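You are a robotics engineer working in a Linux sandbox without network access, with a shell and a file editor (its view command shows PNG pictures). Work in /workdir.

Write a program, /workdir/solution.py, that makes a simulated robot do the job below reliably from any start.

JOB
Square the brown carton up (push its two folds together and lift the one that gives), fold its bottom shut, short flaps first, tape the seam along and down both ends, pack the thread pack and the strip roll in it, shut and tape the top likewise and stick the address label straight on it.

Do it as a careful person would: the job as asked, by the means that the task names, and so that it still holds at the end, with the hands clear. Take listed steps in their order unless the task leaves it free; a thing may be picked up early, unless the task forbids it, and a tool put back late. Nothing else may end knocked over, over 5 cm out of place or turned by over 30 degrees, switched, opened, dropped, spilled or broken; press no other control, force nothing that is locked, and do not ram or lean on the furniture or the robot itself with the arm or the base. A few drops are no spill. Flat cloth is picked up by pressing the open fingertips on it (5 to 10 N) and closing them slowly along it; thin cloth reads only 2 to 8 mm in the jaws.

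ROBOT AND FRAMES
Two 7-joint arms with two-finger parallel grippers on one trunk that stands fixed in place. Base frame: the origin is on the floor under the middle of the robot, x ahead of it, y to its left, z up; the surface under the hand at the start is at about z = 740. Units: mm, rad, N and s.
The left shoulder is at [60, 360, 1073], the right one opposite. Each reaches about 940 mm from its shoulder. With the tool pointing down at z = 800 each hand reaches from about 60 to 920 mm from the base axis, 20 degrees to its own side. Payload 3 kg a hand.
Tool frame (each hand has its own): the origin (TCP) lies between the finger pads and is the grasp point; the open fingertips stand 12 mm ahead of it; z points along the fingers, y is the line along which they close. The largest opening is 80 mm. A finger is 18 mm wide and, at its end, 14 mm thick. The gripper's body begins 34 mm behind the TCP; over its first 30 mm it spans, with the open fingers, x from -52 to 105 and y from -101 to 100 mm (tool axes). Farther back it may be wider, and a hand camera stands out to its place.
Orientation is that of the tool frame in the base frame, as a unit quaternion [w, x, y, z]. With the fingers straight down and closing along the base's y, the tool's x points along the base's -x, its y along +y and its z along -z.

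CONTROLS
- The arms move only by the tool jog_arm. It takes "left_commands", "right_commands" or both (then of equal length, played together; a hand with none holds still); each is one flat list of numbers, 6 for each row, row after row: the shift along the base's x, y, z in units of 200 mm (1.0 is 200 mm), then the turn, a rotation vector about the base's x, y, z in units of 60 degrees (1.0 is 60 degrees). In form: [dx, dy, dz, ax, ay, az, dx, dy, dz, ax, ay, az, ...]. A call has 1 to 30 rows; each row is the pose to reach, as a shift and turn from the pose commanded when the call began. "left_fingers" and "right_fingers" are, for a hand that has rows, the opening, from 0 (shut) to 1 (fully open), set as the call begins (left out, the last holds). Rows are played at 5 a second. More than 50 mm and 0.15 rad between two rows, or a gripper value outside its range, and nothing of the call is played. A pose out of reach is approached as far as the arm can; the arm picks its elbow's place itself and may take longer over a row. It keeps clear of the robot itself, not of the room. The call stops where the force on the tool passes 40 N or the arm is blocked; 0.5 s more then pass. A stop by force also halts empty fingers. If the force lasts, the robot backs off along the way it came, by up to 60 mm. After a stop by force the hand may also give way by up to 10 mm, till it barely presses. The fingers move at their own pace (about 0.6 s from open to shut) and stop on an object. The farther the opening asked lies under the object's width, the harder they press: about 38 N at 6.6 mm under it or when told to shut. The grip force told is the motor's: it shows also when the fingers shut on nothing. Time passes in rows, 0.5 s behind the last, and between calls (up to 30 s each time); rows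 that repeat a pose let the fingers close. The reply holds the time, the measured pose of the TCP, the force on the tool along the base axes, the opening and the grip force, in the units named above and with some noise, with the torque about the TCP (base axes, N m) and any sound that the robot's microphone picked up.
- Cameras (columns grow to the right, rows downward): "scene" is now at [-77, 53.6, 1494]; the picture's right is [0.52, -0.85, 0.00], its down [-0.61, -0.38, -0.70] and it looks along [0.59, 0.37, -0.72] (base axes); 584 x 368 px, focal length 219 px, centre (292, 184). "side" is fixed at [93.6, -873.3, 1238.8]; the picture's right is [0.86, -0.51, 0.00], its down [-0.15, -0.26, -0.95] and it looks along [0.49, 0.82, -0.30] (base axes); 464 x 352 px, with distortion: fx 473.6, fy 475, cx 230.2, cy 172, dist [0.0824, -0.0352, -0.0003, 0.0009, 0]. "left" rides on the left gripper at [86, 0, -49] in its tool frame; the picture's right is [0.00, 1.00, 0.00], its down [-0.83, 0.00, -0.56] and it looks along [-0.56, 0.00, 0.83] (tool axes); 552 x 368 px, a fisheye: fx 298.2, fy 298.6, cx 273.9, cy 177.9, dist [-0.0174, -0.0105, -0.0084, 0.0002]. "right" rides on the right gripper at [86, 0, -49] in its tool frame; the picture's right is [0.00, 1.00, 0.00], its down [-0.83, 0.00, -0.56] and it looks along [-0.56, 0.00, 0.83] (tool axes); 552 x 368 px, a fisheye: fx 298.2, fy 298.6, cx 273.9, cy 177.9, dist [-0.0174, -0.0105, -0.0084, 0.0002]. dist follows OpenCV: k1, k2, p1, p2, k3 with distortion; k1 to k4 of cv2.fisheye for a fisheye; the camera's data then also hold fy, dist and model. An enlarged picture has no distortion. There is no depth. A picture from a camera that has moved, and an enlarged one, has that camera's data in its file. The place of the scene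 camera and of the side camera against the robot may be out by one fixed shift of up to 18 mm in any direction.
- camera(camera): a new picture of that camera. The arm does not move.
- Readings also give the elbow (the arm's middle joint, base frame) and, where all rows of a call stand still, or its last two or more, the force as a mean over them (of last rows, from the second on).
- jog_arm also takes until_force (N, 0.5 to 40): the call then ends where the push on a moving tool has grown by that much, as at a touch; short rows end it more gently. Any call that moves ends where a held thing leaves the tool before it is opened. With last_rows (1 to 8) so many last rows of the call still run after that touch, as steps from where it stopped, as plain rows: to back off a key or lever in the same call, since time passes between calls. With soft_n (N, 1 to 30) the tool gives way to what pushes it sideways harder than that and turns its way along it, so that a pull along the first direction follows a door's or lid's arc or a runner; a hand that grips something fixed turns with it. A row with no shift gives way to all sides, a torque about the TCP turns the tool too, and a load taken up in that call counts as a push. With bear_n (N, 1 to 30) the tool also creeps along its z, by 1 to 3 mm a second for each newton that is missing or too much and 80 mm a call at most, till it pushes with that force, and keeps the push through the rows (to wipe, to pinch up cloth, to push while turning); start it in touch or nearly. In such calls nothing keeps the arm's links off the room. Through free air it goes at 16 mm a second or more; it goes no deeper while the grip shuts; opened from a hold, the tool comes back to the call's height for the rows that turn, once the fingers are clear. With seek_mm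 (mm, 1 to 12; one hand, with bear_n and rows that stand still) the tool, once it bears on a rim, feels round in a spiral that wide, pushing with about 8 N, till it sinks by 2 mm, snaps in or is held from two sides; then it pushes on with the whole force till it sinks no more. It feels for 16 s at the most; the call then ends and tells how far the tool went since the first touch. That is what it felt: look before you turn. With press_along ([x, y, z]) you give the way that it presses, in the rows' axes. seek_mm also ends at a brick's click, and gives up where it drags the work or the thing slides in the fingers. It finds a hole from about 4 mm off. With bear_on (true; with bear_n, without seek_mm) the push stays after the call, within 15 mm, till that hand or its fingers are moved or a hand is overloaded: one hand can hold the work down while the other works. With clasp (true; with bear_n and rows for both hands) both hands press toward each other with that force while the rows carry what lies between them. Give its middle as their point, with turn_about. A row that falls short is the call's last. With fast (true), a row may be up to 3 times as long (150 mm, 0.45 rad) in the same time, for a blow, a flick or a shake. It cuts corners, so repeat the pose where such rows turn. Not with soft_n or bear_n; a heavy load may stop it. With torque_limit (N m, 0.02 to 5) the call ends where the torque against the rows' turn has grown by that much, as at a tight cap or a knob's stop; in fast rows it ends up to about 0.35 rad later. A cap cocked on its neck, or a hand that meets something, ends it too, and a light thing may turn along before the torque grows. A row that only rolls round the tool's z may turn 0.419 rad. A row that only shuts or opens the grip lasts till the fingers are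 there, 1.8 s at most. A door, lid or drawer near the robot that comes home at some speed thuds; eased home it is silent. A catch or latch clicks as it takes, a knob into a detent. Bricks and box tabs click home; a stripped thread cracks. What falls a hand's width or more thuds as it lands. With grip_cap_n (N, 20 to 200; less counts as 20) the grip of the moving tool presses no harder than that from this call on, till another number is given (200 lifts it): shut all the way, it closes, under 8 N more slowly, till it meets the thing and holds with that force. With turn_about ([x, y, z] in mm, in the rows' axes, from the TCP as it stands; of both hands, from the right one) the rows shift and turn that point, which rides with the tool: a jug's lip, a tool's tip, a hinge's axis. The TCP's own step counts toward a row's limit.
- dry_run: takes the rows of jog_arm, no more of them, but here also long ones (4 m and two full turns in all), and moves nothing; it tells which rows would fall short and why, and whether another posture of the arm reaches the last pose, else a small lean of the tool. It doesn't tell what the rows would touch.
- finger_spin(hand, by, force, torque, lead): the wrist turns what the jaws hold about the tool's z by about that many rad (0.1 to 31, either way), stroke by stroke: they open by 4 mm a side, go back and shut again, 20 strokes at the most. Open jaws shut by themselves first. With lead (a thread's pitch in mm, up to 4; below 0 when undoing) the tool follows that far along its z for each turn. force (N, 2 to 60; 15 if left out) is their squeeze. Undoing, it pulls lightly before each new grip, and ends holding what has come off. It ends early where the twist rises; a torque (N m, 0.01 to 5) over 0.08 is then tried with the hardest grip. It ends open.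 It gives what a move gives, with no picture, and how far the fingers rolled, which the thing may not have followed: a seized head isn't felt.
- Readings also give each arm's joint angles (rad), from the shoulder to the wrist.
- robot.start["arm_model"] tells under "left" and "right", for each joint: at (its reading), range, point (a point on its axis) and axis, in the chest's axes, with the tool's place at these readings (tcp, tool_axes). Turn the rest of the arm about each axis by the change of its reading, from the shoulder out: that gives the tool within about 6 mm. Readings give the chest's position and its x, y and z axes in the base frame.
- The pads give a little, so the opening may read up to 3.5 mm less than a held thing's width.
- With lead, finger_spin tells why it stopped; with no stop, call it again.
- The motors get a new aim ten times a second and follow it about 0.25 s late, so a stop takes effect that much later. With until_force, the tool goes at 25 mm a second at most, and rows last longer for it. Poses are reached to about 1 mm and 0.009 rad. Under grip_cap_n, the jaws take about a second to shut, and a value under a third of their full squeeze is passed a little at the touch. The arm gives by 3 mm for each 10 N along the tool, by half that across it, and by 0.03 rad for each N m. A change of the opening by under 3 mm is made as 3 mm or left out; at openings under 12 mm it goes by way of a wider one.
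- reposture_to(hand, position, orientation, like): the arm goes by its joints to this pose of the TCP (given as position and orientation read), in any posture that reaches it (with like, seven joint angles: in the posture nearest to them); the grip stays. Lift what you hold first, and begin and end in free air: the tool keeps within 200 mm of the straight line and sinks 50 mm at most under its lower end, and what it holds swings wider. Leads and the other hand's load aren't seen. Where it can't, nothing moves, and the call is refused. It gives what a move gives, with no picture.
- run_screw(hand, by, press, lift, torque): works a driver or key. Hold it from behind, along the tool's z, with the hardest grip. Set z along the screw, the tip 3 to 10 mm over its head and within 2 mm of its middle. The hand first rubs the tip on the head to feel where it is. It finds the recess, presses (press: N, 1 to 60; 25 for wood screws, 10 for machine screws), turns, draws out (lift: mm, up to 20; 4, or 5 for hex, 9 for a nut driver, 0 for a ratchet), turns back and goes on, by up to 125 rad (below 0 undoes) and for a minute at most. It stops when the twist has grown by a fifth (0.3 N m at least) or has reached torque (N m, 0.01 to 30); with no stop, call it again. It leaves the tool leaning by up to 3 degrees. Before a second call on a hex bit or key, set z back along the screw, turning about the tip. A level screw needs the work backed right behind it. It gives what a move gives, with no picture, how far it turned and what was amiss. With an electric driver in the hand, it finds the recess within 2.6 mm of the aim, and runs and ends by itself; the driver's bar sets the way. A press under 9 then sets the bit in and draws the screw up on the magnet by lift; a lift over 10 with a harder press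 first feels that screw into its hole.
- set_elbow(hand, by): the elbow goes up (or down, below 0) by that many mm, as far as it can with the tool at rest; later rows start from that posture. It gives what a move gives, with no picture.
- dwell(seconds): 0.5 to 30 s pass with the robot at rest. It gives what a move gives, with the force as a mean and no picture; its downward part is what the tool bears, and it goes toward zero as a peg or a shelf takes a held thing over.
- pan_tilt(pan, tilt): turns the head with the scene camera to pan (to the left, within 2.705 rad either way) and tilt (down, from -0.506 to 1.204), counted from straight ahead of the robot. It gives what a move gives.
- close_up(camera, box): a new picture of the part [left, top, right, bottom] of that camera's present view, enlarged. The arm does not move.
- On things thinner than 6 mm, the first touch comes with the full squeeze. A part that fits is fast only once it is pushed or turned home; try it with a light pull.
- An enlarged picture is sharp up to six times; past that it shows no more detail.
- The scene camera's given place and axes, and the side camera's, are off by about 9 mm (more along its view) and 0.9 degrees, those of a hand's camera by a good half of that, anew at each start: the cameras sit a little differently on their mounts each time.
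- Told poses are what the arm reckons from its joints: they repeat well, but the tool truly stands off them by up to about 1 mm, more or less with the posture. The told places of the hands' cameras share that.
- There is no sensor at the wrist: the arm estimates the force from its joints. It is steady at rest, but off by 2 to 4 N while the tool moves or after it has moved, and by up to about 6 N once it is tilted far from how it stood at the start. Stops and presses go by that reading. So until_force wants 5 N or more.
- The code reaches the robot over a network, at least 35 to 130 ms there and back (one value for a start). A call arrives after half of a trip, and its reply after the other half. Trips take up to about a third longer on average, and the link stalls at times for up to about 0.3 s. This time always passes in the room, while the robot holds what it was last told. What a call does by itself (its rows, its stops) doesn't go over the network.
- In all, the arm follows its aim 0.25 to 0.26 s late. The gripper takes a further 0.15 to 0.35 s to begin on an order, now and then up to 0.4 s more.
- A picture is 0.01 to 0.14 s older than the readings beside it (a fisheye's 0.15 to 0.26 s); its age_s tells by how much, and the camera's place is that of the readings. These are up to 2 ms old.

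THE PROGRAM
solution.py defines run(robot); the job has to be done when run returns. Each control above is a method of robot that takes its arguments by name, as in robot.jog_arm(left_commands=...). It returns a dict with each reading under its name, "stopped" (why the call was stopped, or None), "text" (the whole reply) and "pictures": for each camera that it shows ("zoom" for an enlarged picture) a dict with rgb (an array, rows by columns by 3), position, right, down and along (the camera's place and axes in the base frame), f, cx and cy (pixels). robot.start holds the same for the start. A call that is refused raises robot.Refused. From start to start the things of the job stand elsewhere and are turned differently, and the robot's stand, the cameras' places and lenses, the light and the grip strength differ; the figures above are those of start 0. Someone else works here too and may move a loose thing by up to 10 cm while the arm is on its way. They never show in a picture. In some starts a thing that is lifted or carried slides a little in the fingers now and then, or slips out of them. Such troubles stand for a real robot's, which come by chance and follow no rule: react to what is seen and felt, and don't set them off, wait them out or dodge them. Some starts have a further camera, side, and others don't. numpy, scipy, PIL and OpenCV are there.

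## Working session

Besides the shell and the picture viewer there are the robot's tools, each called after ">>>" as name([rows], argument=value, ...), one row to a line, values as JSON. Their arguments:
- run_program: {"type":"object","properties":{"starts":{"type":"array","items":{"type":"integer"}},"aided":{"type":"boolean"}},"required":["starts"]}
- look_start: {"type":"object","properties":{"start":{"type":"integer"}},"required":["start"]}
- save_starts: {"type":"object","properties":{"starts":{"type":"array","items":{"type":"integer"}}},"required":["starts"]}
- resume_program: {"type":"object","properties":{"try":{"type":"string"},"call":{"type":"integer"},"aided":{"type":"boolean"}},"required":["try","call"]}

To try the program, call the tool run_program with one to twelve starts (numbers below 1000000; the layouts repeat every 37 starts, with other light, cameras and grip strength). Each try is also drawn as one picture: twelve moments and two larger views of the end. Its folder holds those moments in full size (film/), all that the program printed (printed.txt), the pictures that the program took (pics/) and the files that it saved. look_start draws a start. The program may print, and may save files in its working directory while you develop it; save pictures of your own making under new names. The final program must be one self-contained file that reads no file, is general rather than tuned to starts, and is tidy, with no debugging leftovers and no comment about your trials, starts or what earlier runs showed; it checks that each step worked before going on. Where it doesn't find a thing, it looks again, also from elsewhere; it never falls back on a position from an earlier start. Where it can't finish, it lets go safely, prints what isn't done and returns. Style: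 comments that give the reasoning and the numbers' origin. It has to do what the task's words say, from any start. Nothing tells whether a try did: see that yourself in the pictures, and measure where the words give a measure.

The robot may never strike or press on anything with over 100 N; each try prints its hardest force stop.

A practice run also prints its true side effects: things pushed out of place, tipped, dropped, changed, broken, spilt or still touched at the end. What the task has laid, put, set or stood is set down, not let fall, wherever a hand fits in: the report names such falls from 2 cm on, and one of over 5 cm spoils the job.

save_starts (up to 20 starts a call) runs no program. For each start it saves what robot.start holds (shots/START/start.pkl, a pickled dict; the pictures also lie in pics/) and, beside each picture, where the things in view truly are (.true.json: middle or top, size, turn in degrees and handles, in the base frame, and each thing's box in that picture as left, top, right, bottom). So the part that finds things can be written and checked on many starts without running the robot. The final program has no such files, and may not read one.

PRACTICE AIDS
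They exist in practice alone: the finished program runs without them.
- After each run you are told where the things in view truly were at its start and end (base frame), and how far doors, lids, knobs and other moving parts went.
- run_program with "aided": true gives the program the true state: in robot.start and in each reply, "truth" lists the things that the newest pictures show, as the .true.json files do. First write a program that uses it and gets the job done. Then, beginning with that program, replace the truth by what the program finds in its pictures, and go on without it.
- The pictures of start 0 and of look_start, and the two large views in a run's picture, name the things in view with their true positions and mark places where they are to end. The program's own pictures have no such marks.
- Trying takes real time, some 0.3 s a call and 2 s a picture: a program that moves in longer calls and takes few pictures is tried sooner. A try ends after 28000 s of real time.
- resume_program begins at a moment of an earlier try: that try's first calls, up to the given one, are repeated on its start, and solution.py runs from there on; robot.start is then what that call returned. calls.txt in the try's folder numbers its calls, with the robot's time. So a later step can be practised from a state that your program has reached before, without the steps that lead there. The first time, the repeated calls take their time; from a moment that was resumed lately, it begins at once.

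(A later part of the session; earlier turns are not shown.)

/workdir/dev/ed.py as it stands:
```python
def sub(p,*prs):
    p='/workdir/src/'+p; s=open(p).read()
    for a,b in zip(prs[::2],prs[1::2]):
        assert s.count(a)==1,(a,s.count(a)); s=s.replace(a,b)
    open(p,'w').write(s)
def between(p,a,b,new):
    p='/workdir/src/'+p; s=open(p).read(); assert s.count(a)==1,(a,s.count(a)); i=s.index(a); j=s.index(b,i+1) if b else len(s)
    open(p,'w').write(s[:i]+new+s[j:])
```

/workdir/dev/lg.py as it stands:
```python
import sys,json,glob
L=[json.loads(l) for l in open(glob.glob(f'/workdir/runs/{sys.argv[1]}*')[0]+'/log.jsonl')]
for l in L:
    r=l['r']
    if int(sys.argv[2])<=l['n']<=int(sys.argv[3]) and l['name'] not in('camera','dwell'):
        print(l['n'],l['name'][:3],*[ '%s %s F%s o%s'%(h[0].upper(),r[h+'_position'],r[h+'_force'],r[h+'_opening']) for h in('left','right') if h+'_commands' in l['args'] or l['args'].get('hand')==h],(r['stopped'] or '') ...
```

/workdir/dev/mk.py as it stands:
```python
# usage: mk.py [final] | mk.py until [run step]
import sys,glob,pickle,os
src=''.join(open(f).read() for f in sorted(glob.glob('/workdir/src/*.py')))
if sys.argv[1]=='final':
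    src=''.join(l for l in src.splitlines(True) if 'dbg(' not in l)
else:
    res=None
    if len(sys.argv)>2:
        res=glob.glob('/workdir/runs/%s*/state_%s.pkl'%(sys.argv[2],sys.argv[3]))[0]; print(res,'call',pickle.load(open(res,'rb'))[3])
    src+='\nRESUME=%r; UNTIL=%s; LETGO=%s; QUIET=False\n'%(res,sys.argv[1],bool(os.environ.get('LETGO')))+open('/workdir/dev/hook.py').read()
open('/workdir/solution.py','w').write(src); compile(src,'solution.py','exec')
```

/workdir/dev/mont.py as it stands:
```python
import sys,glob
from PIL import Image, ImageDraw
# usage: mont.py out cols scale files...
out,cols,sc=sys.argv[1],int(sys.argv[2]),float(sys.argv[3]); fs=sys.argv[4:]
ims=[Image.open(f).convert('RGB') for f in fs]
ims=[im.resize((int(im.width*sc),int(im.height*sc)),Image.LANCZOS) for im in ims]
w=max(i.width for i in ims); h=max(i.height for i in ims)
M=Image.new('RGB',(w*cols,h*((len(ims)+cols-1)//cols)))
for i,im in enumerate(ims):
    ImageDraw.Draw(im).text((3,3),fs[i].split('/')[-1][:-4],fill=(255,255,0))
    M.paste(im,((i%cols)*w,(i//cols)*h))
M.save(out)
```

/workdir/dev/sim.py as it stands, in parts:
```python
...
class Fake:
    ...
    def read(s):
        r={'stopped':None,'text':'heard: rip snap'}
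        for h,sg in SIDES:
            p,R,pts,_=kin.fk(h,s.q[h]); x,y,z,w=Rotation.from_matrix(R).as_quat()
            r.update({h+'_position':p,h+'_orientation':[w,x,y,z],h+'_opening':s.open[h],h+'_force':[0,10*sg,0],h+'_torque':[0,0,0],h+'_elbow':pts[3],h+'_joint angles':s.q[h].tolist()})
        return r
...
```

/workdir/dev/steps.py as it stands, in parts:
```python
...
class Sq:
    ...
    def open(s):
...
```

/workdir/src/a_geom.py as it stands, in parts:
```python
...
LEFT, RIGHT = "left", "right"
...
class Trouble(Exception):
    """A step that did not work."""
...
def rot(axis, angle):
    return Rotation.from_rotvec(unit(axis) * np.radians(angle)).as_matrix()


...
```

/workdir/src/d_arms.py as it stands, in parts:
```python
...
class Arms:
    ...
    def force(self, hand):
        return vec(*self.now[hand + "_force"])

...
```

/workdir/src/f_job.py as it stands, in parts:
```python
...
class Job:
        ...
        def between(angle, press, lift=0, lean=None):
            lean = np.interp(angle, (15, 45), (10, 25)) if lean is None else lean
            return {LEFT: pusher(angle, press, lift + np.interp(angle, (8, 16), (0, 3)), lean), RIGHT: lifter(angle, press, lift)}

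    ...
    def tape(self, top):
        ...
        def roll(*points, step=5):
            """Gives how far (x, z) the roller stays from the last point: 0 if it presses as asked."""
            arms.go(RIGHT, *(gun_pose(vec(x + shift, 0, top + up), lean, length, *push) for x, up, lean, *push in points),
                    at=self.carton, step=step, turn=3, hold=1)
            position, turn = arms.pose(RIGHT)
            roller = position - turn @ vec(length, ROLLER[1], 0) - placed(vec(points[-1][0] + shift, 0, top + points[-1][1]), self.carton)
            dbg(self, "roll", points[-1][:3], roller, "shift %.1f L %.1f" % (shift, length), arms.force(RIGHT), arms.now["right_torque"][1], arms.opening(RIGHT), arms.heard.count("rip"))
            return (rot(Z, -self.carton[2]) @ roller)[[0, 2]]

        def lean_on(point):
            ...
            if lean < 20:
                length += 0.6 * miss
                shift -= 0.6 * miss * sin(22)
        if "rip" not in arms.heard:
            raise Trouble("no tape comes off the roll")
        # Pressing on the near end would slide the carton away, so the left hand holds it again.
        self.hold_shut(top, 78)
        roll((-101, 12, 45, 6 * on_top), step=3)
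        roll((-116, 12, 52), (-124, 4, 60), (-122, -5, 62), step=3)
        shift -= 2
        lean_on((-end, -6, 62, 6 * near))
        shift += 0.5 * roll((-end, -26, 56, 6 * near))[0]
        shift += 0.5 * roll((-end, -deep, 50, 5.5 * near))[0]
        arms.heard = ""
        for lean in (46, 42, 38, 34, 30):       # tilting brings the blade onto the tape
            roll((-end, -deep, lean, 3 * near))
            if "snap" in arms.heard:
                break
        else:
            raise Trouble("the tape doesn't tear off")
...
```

View /workdir/runs/072_start15/film.png

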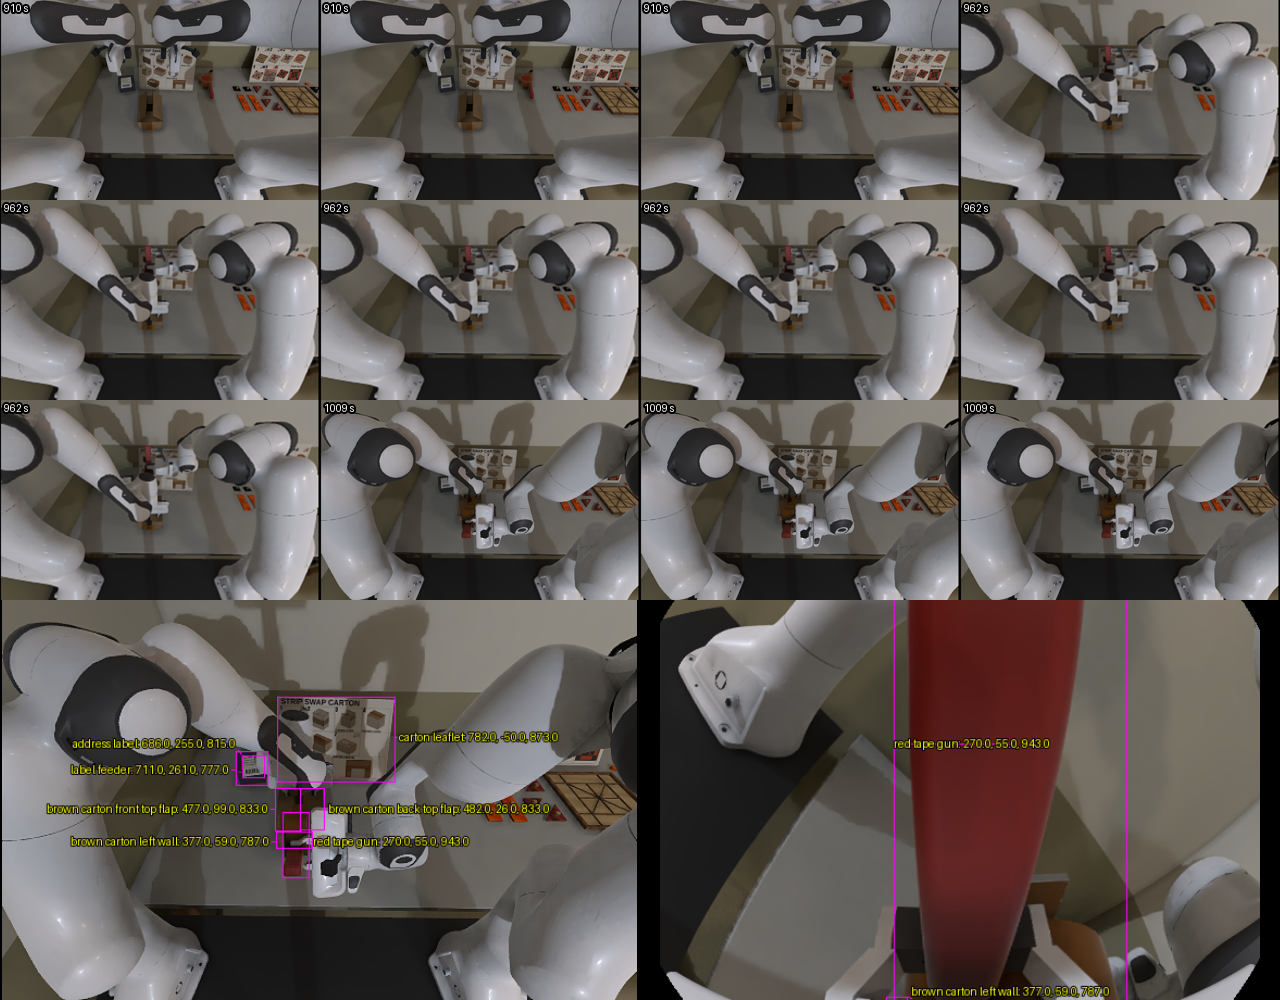

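```bash
cd /workdir && for r in 068 069 070; do echo == $r; grep -E "roll|hold|snap" runs/${r}*/printed.txt | grep -v spot | cut -c1-150 | head -24; done; grep -n "def gun_pose" -A14 runs/055_start5/solution.py; grep -n "def tape" -A75 runs/055_start5/solution.py | cut -c1-190
```

```text
== 068
  #267 hold [-1.5 -0.5 20.8] || C [439.0, 131.0, 856.0] y-180.0 t90 bbf:90 btf:0 bw:91 fbf:90 ftf:0 lbf:93 ltf:0 lw:88 rbf:93 rtf:0 rw:88
  #283 roll (112.0, -52, -35) [-3.6 -0.7  3.4] shift 4.0 L 178.0 [ 3.  -1.8 -3.7] -0.42 22.1 0 || C [439.0, 131.0, 856.0] y-180.0 t90 bbf:90 btf:0 bw:
  #284 roll (112.0, -52, -35) [ 0.  -0.3  1.8] shift 0.4 L 178.0 [ 7.1 -2.6 -3.7] -0.72 22.1 0 || C [439.0, 131.0, 856.0] y-180.0 t90 bbf:90 btf:0 bw:
  #285 roll (112.0, -28, -35) [ 0.2 -0.9  1.4] shift 0.4 L 178.0 [ 5.7 -3.4 -5.5] -0.95 22.1 1 || C [439.0, 131.0, 856.0] y-180.0 t90 bbf:90 btf:0 bw:
  #286 roll (112.0, -3, -35) [-0.4 -1.   1.8] shift 0.5 L 178.0 [ 6.5 -2.8 -4.9] -0.78 22.1 2 || C [439.0, 131.0, 856.0] y-180.0 t90 bbf:90 btf:0 bw:9
  #288 roll (97, 18, -15) [ 0.3 -0.1  0.4] shift 0.5 L 178.0 [ 1.  -2.5 -4.3] -0.03 22.1 2 || C [439.0, 131.0, 856.0] y-180.0 t90 bbf:90 btf:0 bw:91 f
  #289 roll (80, 12, -15) [ 2.5 -0.2  1.9] shift 0.5 L 178.0 [ 1.5 -3.   6.1] 0.57 22.1 3 || C [439.0, 131.0, 856.0] y-180.0 t90 bbf:90 btf:0 bw:91 fb
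  #293 roll (55, 12, 5) [0.9 1.1 0.4] shift 0.5 L 178.0 [ 1.5 -2.9  2.8] 0.33 22.1 5 || C [439.0, 131.0, 856.0] y-180.0 t90 bbf:90 btf:0 bw:91 fbf:90 
  #294 roll (10, 12, 12) [-0.   1.6 -0.2] shift 0.3 L 178.3 [ 1.9 -2.8  3.1] 0.07 22.1 7 || C [439.0, 131.0, 856.0] y-180.0 t90 bbf:90 btf:0 bw:91 fbf
  #295 roll (-40, 12, 12) [ 0.3  0.9 -0.4] shift 0.4 L 178.1 [ 1.3 -3.4  3.3] -0.12 22.1 9 || C [439.0, 131.0, 856.0] y-180.0 t90 bbf:90 btf:0 bw:91 f
  #296 roll (-70, 12, 25) [-2.1 -0.1 -0.9] shift 0.5 L 177.9 [ 1.4 -2.2  3.1] 0.13 22.1 11 || C [439.0, 131.0, 856.0] y-180.0 t90 bbf:90 btf:0 bw:91 f
  #297 roll (-90, 12, 42) [-2.4 -0.2 -2.2] shift 0.5 L 177.9 [-0.3 -2.4 -0.3] -0.23 21.8 12 || C [439.0, 131.0, 856.0] y-180.0 t90 bbf:90 bw:91 fbf:90
  #300 hold [-3.6  2.5 17.6] || C [439.0, 130.0, 856.0] y-180.0 t90 bbf:90 btf:1 bw:91 fbf:90 ftf:0 lbf:93 ltf:0 lw:88 rbf:93 rw:88
  #301 roll (-101, 12, 45) [-2.6 -0.3 -2.8] shift 0.5 L 177.9 [-0.4 -2.4  4. ] -0.16 21.8 12 || C [439.0, 130.0, 856.0] y-180.0 t90 bbf:90 btf:1 bw:91
  #303 roll (-122, -5, 62) [0.3 0.6 0. ] shift 0.5 L 177.9 [ 0.4 -1.9 -4. ] 0.17 22.1 12 || C [439.0, 130.0, 857.0] y-180.0 t90 bbf:90 btf:1 bw:91 fbf
  #304 roll (-112.0, -6, 62) [-1.3 -0.2 -1.4] shift -1.5 L 177.9 [-8.5 -2.6 -3.2] 1.27 22.1 13 || C [441.0, 130.0, 858.0] y-179.0 t90 bbf:90 btf:1 bw:
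  #305 roll (-112.0, -6, 62) [ 0.1 -0.1 -1.4] shift -2.8 L 177.9 [-6.9 -2.5 -4.1] 1.13 22.1 13 || C [441.0, 130.0, 858.0] y-179.0 t90 bbf:90 btf:1 bw:
  #306 roll (-112.0, -26, 56) [-0.3 -0.  -1.1] shift -2.7 L 177.9 [-8.2 -2.5 -3.5] 1.1 22.1 14 || C [440.0, 130.0, 858.0] y-179.0 t90 bbf:90 btf:1 bw:
  #307 roll (-112.0, -52, 49) [ 0.2  1.3 -0.2] shift -2.8 L 177.9 [-7.8 -3.  -3. ] 1.28 22.3 15 || C [440.0, 130.0, 857.0] y-179.0 t90 bbf:90 btf:1 bw
  #308 roll (-112.0, -52, 46) [-0.3  0.8 -1.1] shift -2.7 L 177.9 [-4.7 -2.1 -2.9] 1.01 22.3 15 || C [440.0, 130.0, 857.0] y-179.0 t90 bbf:90 btf:1 bw
  #309 jog_arm heard: snap
  #309 roll (-112.0, -52, 42) [-0.3 -0.  -0.9] shift -2.7 L 177.9 [-6.1 -3.6 -3.9] 1.06 22.3 15 || C [440.0, 130.0, 857.0] y-179.0 t90 bbf:90 btf:1 bw
  #310 roll (-137.0, -52, 42) [ 0.1 -1.  -0.7] shift -2.7 L 177.9 [ 0.6 -2.1 -3.9] 0.04 22.3 15 || C [440.0, 130.0, 856.0] y-179.0 t90 bbf:90 btf:1 bw
    raise Trouble("the tape doesn't hold the flaps")
== 069
  #267 hold [-1.1  1.3 21.8] || C [439.0, 130.0, 856.0] y-180.0 t90 bbf:90 btf:1 bw:91 fbf:90 ftf:0 lbf:93 ltf:0 lw:88 rbf:93 rtf:0 rw:88
  #283 roll (112.0, -52, -35) [-3.5 -0.4  3.5] shift 4.0 L 178.0 [ 2.4 -1.8 -3.2] -0.14 22.1 0 || C [439.0, 130.0, 856.0] y-180.0 t90 bbf:90 btf:1 bw:
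  #284 roll (112.0, -52, -35) [-0.2 -0.   1.9] shift 0.5 L 178.0 [ 6.5 -1.5 -3.4] -0.64 22.1 0 || C [439.0, 130.0, 856.0] y-180.0 t90 bbf:90 btf:1 bw:
  #285 roll (112.0, -28, -35) [ 0.1 -0.5  1.1] shift 0.2 L 178.0 [ 6.  -3.3 -4.4] -0.64 22.1 1 || C [439.0, 130.0, 856.0] y-180.0 t90 bbf:90 btf:1 bw:
  #286 roll (112.0, -3, -35) [ 0.  -0.8  0.7] shift 0.3 L 178.0 [ 5.2 -2.1 -5.3] -0.7 22.1 2 || C [439.0, 130.0, 856.0] y-180.0 t90 bbf:90 btf:1 bw:91
  #288 roll (97, 18, -15) [ 0.7 -0.2 -0.3] shift 0.3 L 178.0 [ 0.7 -2.1 -4.3] 0.19 22.1 2 || C [439.0, 130.0, 856.0] y-180.0 t90 bbf:90 btf:1 bw:91 fb
  #289 roll (80, 12, -15) [1.7 0.7 1.5] shift 0.3 L 178.0 [ 0.1 -4.2  5. ] 0.71 22.1 3 || C [439.0, 130.0, 856.0] y-180.0 t90 bbf:90 btf:1 bw:91 fbf:9
  #293 roll (55, 12, 5) [ 1.8  1.1 -0.1] shift 0.3 L 178.0 [ 1.5 -2.3  2.3] 0.22 22.1 5 || C [439.0, 131.0, 856.0] y-180.0 t90 bbf:90 btf:0 bw:91 fbf:
  #294 roll (10, 12, 12) [ 1.1  0.9 -0.2] shift 0.4 L 177.9 [ 1.5 -1.7  3.3] -0.09 22.1 7 || C [439.0, 131.0, 856.0] y-180.0 t90 bbf:90 btf:0 bw:91 fb
  #295 roll (-40, 12, 12) [ 0.4  1.1 -0.1] shift 0.4 L 177.8 [ 1.7 -1.8  3.5] 0.13 22.1 9 || C [439.0, 131.0, 856.0] y-180.0 t90 bbf:90 btf:0 bw:91 fb
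  #296 roll (-70, 12, 25) [ 0.1  1.1 -1.1] shift 0.4 L 177.8 [ 1.4 -2.   2.6] -0.31 22.1 10 || C [439.0, 131.0, 856.0] y-180.0 t90 bbf:90 btf:0 bw:91 
  #297 roll (-90, 12, 42) [-2.1  0.1 -2.5] shift 0.4 L 177.8 [ 0.5 -2.5  2.6] -0.31 21.8 12 || C [439.0, 131.0, 856.0] y-180.0 t90 bbf:90 bw:91 fbf:90
  #300 hold [-3.5  2.9 17.1] || C [439.0, 130.0, 856.0] y-180.0 t90 bbf:90 btf:0 bw:91 fbf:90 ftf:0 lbf:93 ltf:0 lw:88 rbf:94 rw:88
  #301 roll (-101, 12, 45) [-1.4 -0.1 -2.6] shift 0.4 L 177.8 [ 0.7 -1.6  1.3] -0.15 21.8 12 || C [439.0, 130.0, 856.0] y-180.0 t90 bbf:90 btf:0 bw:91
  #303 roll (-122, -5, 62) [ 0.5 -0.2 -0.5] shift 0.4 L 177.8 [ 0.  -2.1 -4.2] 0.25 22.1 12 || C [439.0, 130.0, 857.0] y-180.0 t90 bbf:90 btf:0 bw:91 
  #304 roll (-112.0, -6, 62) [-0.5  0.8 -0.3] shift -1.6 L 177.8 [-10.   -1.3  -2.6] 1.11 22.1 13 || C [442.0, 131.0, 856.0] y-179.0 t90 bbf:90 btf:0 
  #305 roll (-112.0, -26, 56) [ 0.8  0.2 -0.3] shift -2.1 L 177.8 [-7.  -2.  -3.1] 1.19 22.1 14 || C [442.0, 131.0, 856.0] y-179.0 t90 bbf:90 btf:0 bw
  #306 roll (-112.0, -52, 49) [ 0.8  0.6 -0.2] shift -1.6 L 177.8 [-7.1 -1.6 -3.1] 1.28 22.3 15 || C [442.0, 130.0, 856.0] y-179.0 t90 bbf:90 btf:0 bw
  #307 roll (-112.0, -52, 46) [ 0.6  0.5 -0.5] shift -1.2 L 177.8 [-4.7 -2.4 -4.2] 0.98 22.3 15 || C [442.0, 130.0, 856.0] y-179.0 t90 bbf:90 btf:0 bw
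  #308 jog_arm heard: snap
  #308 roll (-112.0, -52, 42) [-0.1 -0.1 -0.5] shift -1.2 L 177.8 [-5.6 -3.2 -3.2] 0.98 22.3 15 || C [442.0, 130.0, 856.0] y-179.0 t90 bbf:90 btf:0 bw
  #309 roll (-137.0, -52, 42) [ 1.4 -0.4 -0. ] shift -1.2 L 177.8 [ 1.9 -2.3 -2.9] 0.26 22.3 15 || C [442.0, 130.0, 856.0] y-179.0 t90 bbf:90 btf:0 bw
    raise Trouble("the tape doesn't hold the flaps")
<run_path>.Trouble: the tape doesn't hold the flaps
== 070
  #267 hold [-2.   1.6 21.7] || C [439.0, 130.0, 856.0] y-180.0 t90
  #283 roll (112.0, -52, -35) [-3.6  0.1  2.9] shift 4.0 L 178.0 [ 1.9 -2.  -2.6] -0.43 22.1 0 || C [439.0, 130.0, 856.0] y-180.0 t90
  #284 roll (112.0, -52, -35) [0.1 0.  1.5] shift 0.4 L 178.0 [ 7.1 -1.6 -3.5] -0.92 22.1 0 || C [439.0, 130.0, 856.0] y-180.0 t90
  #285 roll (112.0, -28, -35) [-0.1 -0.8  1.1] shift 0.6 L 178.0 [ 6.7 -1.4 -5.3] -0.86 22.1 1 || C [439.0, 130.0, 856.0] y-180.0 t90
  #286 roll (112.0, -3, -35) [-0.2 -0.7  0.7] shift 0.5 L 178.0 [ 6.1 -2.1 -4.5] -0.59 22.1 2 || C [439.0, 130.0, 856.0] y-180.0 t90
  #288 roll (97, 18, -15) [ 0.2 -0.2 -0.3] shift 0.5 L 178.0 [ 0.6 -1.4 -4.4] 0.07 22.1 2 || C [439.0, 130.0, 856.0] y-180.0 t90
  #289 roll (80, 12, -15) [1.7 0.8 1.8] shift 0.5 L 178.0 [ 1.5 -2.8  5. ] 0.46 22.1 3 || C [439.0, 130.0, 856.0] y-180.0 t90
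  #293 roll (55, 12, 5) [1.8 1.  0.2] shift 0.5 L 178.0 [ 2.  -2.6  3.4] 0.24 22.1 5 || C [439.0, 131.0, 856.0] y-180.0 t90
  #294 roll (10, 12, 12) [ 0.4  0.7 -0.3] shift 0.5 L 178.1 [ 1.5 -2.5  2.4] -0.18 22.1 7 || C [439.0, 131.0, 856.0] y-180.0 t90
  #295 roll (-40, 12, 12) [ 0.2  1.4 -0.3] shift 0.5 L 178.0 [ 1.9 -1.7  4.3] 0.08 22.1 9 || C [439.0, 131.0, 856.0] y-180.0 t90
  #296 roll (-70, 12, 25) [-1.4  0.3 -1. ] shift 0.7 L 177.8 [ 2.3 -3.6  4.2] -0.13 22.1 11 || C [439.0, 131.0, 856.0] y-180.0 t90
  #297 roll (-90, 12, 42) [-1.7 -0.7 -2.5] shift 0.7 L 177.8 [ 1.3 -3.2  0.4] -0.24 21.8 12 || C [439.0, 131.0, 856.0] y-180.0 t90
  #300 hold [-2.6  0.3 16.5] || C [439.0, 130.0, 856.0] y-180.0 t90
  #301 roll (-101, 12, 45) [-1.5 -0.3 -2.5] shift 0.7 L 177.8 [ 1.5 -2.2  1.5] -0.25 21.8 12 || C [439.0, 130.0, 856.0] y-180.0 t90
  #303 roll (-122, -5, 62) [0.1 0.3 0.4] shift 0.7 L 177.8 [ 0.4 -1.9 -4.1] 0.24 22.1 12 || C [439.0, 130.0, 857.0] y-180.0 t90
  #304 roll (-112.0, -6, 62) [-0.7  0.3  2.2] shift -1.3 L 177.8 [-10.7  -2.4  -0.4] 0.95 22.1 13 || C [442.0, 131.0, 856.0] y-179.0 t90
  #305 roll (-112.0, -26, 56) [ 0.   0.7 -0.1] shift -2.1 L 177.8 [-8.1 -2.1 -3. ] 1.26 22.1 14 || C [442.0, 131.0, 856.0] y-179.0 t90
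  #306 roll (-112.0, -52, 49) [0.5 1.1 0.6] shift -2.1 L 177.8 [-5.7 -2.5 -3.6] 1.03 22.1 15 || C [442.0, 131.0, 856.0] y-179.0 t90
  #307 roll (-112.0, -52, 46) [ 0.2 -0.3  0.1] shift -1.8 L 177.8 [-3.1 -3.  -5. ] 0.79 22.1 15 || C [442.0, 131.0, 856.0] y-179.0 t90
  #308 jog_arm heard: snap
  #308 roll (-112.0, -52, 42) [ 0.  -0.  -0.2] shift -1.8 L 177.8 [-5.3 -2.9 -3.8] 1.04 22.1 15 || C [442.0, 131.0, 856.0] y-179.0 t90
  #309 roll (-137.0, -52, 42) [0.4 0.  0.6] shift -1.8 L 177.8 [ 0.4 -2.8 -4.2] 0.38 22.1 15 || C [442.0, 131.0, 856.0] y-179.0 t90
STEP 9 pack the strip roll @ 406 t=780 ey 370
  #467 hold [-3.5  1.6 19.8] || C [433.0, 131.0, 787.0] y2.0 t90
```

```bash
cd /workdir && python3 - <<'E'
exec(open('dev/ed.py').read())
between('f_job.py','        roll((-116, 12, 52)','        shift += 0.5 * roll((-end, -26','''        # Till it bears on the wall, the roller is up to 8 higher than asked, and it mustn't land on the edge.
        roll((-116, 12, 52), (-124, 4, 60), (-122, -13, 62), step=3)
        shift -= 2
        lean_on((-end, -13, 62, 6 * near))
''')
sub('f_job.py','roll((-end, -26, 56','roll((-end, -28, 56',
'''            return (rot(Z, -self.carton[2]) @ roller)[[0, 2]]
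''','''            if np.linalg.norm(arms.force(RIGHT)) > 18:
                raise Trouble("the tape gun is caught on the carton")
            return (rot(Z, -self.carton[2]) @ roller)[[0, 2]]
''')
E
python3 dev/mk.py 12 070 11
```

```text
/workdir/runs/070_start15/state_11.pkl call 463
```

>>> resume_program(try="070_start15", call=463, aided=true)

```text
start 15: the program ran to its end; ended at 1109 s after 94 calls; force stops 0; side effects: swap label is still touched; picture: runs/073_start15/film.png
truly, at the start (base frame, mm): brown carton middle [565.0, 38.0, 742.0], turned -90.0 degrees; thread pack middle [479.0, 334.0, 765.0], turned -77.0 degrees; brown carton inside top [525.0, 38.0, 813.0], turned -90.0 degrees; strip roll middle [562.0, 255.0, 765.0], turned -103.0 degrees; address label middle [686.0, 255.0, 815.0], turned -78.0 degrees; brown carton back bottom flap middle [483.0, -102.0, 751.0], turned to 0.0 degrees (shut 90.0, open 0.0); brown carton back wall middle [565.0, -102.0, 751.0], turned to 178.0 degrees (shut 90.0, open 0.0); brown carton right bottom flap middle [487.0, -132.0, 744.0], turned to -0.0 degrees (shut 90.0, open 0.0); brown carton right wall middle [565.0, -132.0, 744.0], turned to 2.0 degrees (shut 90.0, open 0.0); brown carton back top flap middle [646.0, -102.0, 751.0], turned to 0.0 degrees (shut 90.0, open 0.0); brown carton right top flap middle [642.0, -132.0, 744.0], turned to -0.0 degrees (shut 90.0, open 0.0); brown carton front bottom flap middle [483.0, 38.0, 742.0], turned to 0.0 degrees (shut 90.0, open 0.0); carton leaflet middle [782.0, -50.0, 873.0], turned -92.0 degrees; brown carton left bottom flap middle [487.0, 68.0, 748.0], turned to 0.0 degrees (shut 90.0, open 0.0); brown carton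 left wall middle [565.0, 68.0, 748.0], turned to 2.0 degrees (shut 90.0, open 0.0); brown carton front top flap middle [646.0, 38.0, 742.0], turned to 0.0 degrees (shut 90.0, open 0.0)
truly, at the end (base frame, mm): brown carton middle [434.0, 131.0, 787.0], turned 2.0 degrees; address label middle [437.0, 90.0, 836.0], turned -88.0 degrees; brown carton right top flap middle [503.0, 61.0, 829.0], turned to 89.9 degrees (shut 90.0, open 0.0); brown carton front top flap middle [435.0, 96.0, 833.0], turned to 90.3 degrees (shut 90.0, open 0.0); brown carton left top flap middle [371.0, 58.0, 829.0], turned to 89.9 degrees (shut 90.0, open 0.0); brown carton back top flap middle [440.0, 23.0, 833.0], turned to 90.3 degrees (shut 90.0, open 0.0); brown carton right wall middle [539.0, 63.0, 787.0], turned to 88.8 degrees (shut 90.0, open 0.0); brown carton left wall middle [335.0, 56.0, 787.0], turned to 88.8 degrees (shut 90.0, open 0.0); brown carton back wall middle [441.0, -12.0, 787.0], turned to 91.2 degrees (shut 90.0, open 0.0); brown carton left bottom flap middle [371.0, 58.0, 745.0], turned to 89.7 degrees (shut 90.0, open 0.0); label feeder middle [711.0, 261.0, 777.0], turned -78.0 degrees; carton leaflet middle [782.0, -50.0, 873.0], turned -92.0 degrees
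truly, parts that move: brown carton back bottom flap turns from 90 (shut) to 0 (open) degrees: 0 at the start, 0 to 90.2 on the way, 90 at the end; brown carton back wall turns from 90 (shut) to 0 (open) degrees: 178 at the start, 91.2 to 178 on the way, 91.2 at the end; brown carton right bottom flap turns from 90 (shut) to 0 (open) degrees: -0 at the start, -0 to -0 on the way, -0 at the end; brown carton right wall turns from 90 (shut) to 0 (open) degrees: 2 at the start, 2 to 88.8 on the way, 88.8 at the end; brown carton back top flap turns from 90 (shut) to 0 (open) degrees: 0 at the start, 0 to 90.3 on the way, 90.3 at the end; brown carton right top flap turns from 90 (shut) to 0 (open) degrees: -0 at the start, -0 to 90 on the way, 89.9 at the end; brown carton front bottom flap turns from 90 (shut) to 0 (open) degrees: 0 at the start, 0 to 90.2 on the way, 90.2 at the end; brown carton left bottom flap turns from 90 (shut) to 0 (open) degrees: 0 at the start, 0 to 89.7 on the way, 89.7 at the end
 [ 0.8 -1.8  0.2] -0.02 21.8 8 || C [433.0, 131.0, 787.0] y2.0 t90
  #502 roll (-122, -13, 62) [ 0.3 -0.4 -0.1] shift 0.3 L 177.4 [-0.3 -2.1 -3.1] 0.23 22.1 8 || C [433.0, 131.0, 787.0] y2.0 t90
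  #503 roll (-112.0, -13, 62) [-1.   0.7 -0.6] shift -1.7 L 177.4 [-9.4 -3.5 -3.1] 1.05 22.1 9 || C [436.0, 131.0, 787.0] y2.0 t90
  #504 roll (-112.0, -28, 56) [0.3 0.2 0.4] shift -2.6 L 177.4 [-8.  -2.3 -3.1] 1.12 22.1 10 || C [436.0, 131.0, 787.0] y2.0 t90
  #505 roll (-112.0, -42, 50) [ 0.4 -0.1  0.8] shift -2.5 L 177.4 [-7.  -2.2 -4.1] 1.12 22.1 11 || C [436.0, 131.0, 787.0] y2.0 t90
  #506 roll (-112.0, -42, 46) [-0.1  0.2  0.3] shift -2.3 L 177.4 [-3.  -3.1 -4.3] 0.83 22.1 0 || C [436.0, 131.0, 787.0] y2.0 t90
  #507 jog_arm heard: snap
  #507 roll (-112.0, -42, 42) [-0.3 -0.5 -0.4] shift -2.3 L 177.4 [-4.1 -2.5 -5.9] 0.91 22.1 0 || C [436.0, 131.0, 787.0] y2.0 t90
  #508 roll (-137.0, -42, 42) [0.9 0.8 0.7] shift -2.3 L 177.4 [ 0.8 -2.  -4.3] 0.18 22.1 0 || C [436.0, 131.0, 787.0] y2.0 t90
  #529 measure [437.6  59.1   2.7] share 0.87 || C [434.0, 131.0, 787.0] y2.0 t90 btf:90 bw:91 ftf:90 ltf:90 lw:88 rtf:90 rw:88
  #532 tape [[18 18 18 18 20 19 19 20 20 19 19 18 19 18 19 19 18 18 18 18]] ||
  #532 tape [[12 13 14 15 14 14 14 16 14 14 14]] ||
  #534 tape [[15 19 21 19 18 19 19 17 18 18 17 16 19 18 20 16 19 19 20 22]] ||
  #534 tape [[18 18 21 22 18 19 19 19 20 17 17]] ||
STEP 12 stick the label on @ 535 t=1058 ey 348
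  #541 spot address label [687.  255.6  12.8] share 0.67 err [1.  0.6 0.8]
  #545 label grip 0.4 || C [434.0, 131.0, 787.0] y2.0 t90 btf:90 bw:91 ftf:90 ltf:90 lw:88 rtf:90 rw:88
  #557 jog_arm left hand out of reach, approached as far as the arm can: row 1 (row 1: the arm would meet the other arm; short by 9.0 mm and 0.0 rad)
Traceback (most recent call last):
  File "solution.py", line 1311, in label
    arms.go(LEFT, (far + (-130, 0, 80), None), at=self.carton)
    ~~~~~~~^^^^^^^^^^^^^^^^^^^^^^^^^^^^^^^^^^^^^^^^^^^^^^^^^^^
  File "solution.py", line 386, in go
    return self.move(*({hand: pose} for pose in poses), **options)
           ~~~~~~~~~^^^^^^^^^^^^^^^^^^^^^^^^^^^^^^^^^^^^^^^^^^^^^^
  File "solution.py", line 1350, in new
    try: return old(self, *a, **k)
                ~~~^^^^^^^^^^^^^^^
  File "solution.py", line 382, in move
    raise Trouble(f"the {hand} hand doesn't reach its pose")
<run_path>.Trouble: the left hand doesn't reach its pose
FAILED stick the label on the left hand doesn't reach its pose @ 557
 END @ 557 ey 360
```

```bash
cd /workdir && ls runs/073_start15/pics | grep png | tail -8; python3 dev/lg.py 073 541 557; cd runs/073_start15; python3 ../../dev/mont.py /tmp/m.png 3 1 $(ls pics/*.png | tail -5) fit_541.png
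```

```text
535_right.png
589_left.png
591_right.png
594_left.png
596_right.png
604_left.png
611_left.png
615_left.png
542 rep L [571.3, 229.7, 985.1] F[-0.1, 0.7, -2.3] o79.8 
543 jog L [591.2, 233.8, 817.7] F[0.2, 0.2, 0.3] o39.9 
544 jog L [640.2, 244.9, 837.3] F[-1.2, 1.0, 0.6] o35.7 
545 jog L [640.1, 244.9, 837.3] F[-1.3, 0.8, 0.5] o0.4 
546 jog L [581.5, 231.2, 1014.9] F[0.6, 1.3, 1.3] o0.2 
549 jog L [418.1, 88.1, 945.4] F[0.1, 1.9, 1.7] o0.4 
550 jog L [390.3, 86.9, 862.1] F[0.3, 0.1, 0.8] o0.2 
553 jog R [478.4, 91.3, 860.0] F[-0.6, -1.0, 0.0] o0.0 
554 jog R [478.8, 91.5, 847.7] F[-2.0, -3.4, 10.5] o0.0 
555 jog L [390.3, 87.1, 862.4] F[-0.8, 2.3, 1.1] o14.5 
556 jog L [352.3, 85.5, 874.0] F[0.9, 1.5, -0.4] o14.5 
557 jog L [354.8, 85.3, 885.1] F[0.0, 2.3, 0.3] o14.5 
```

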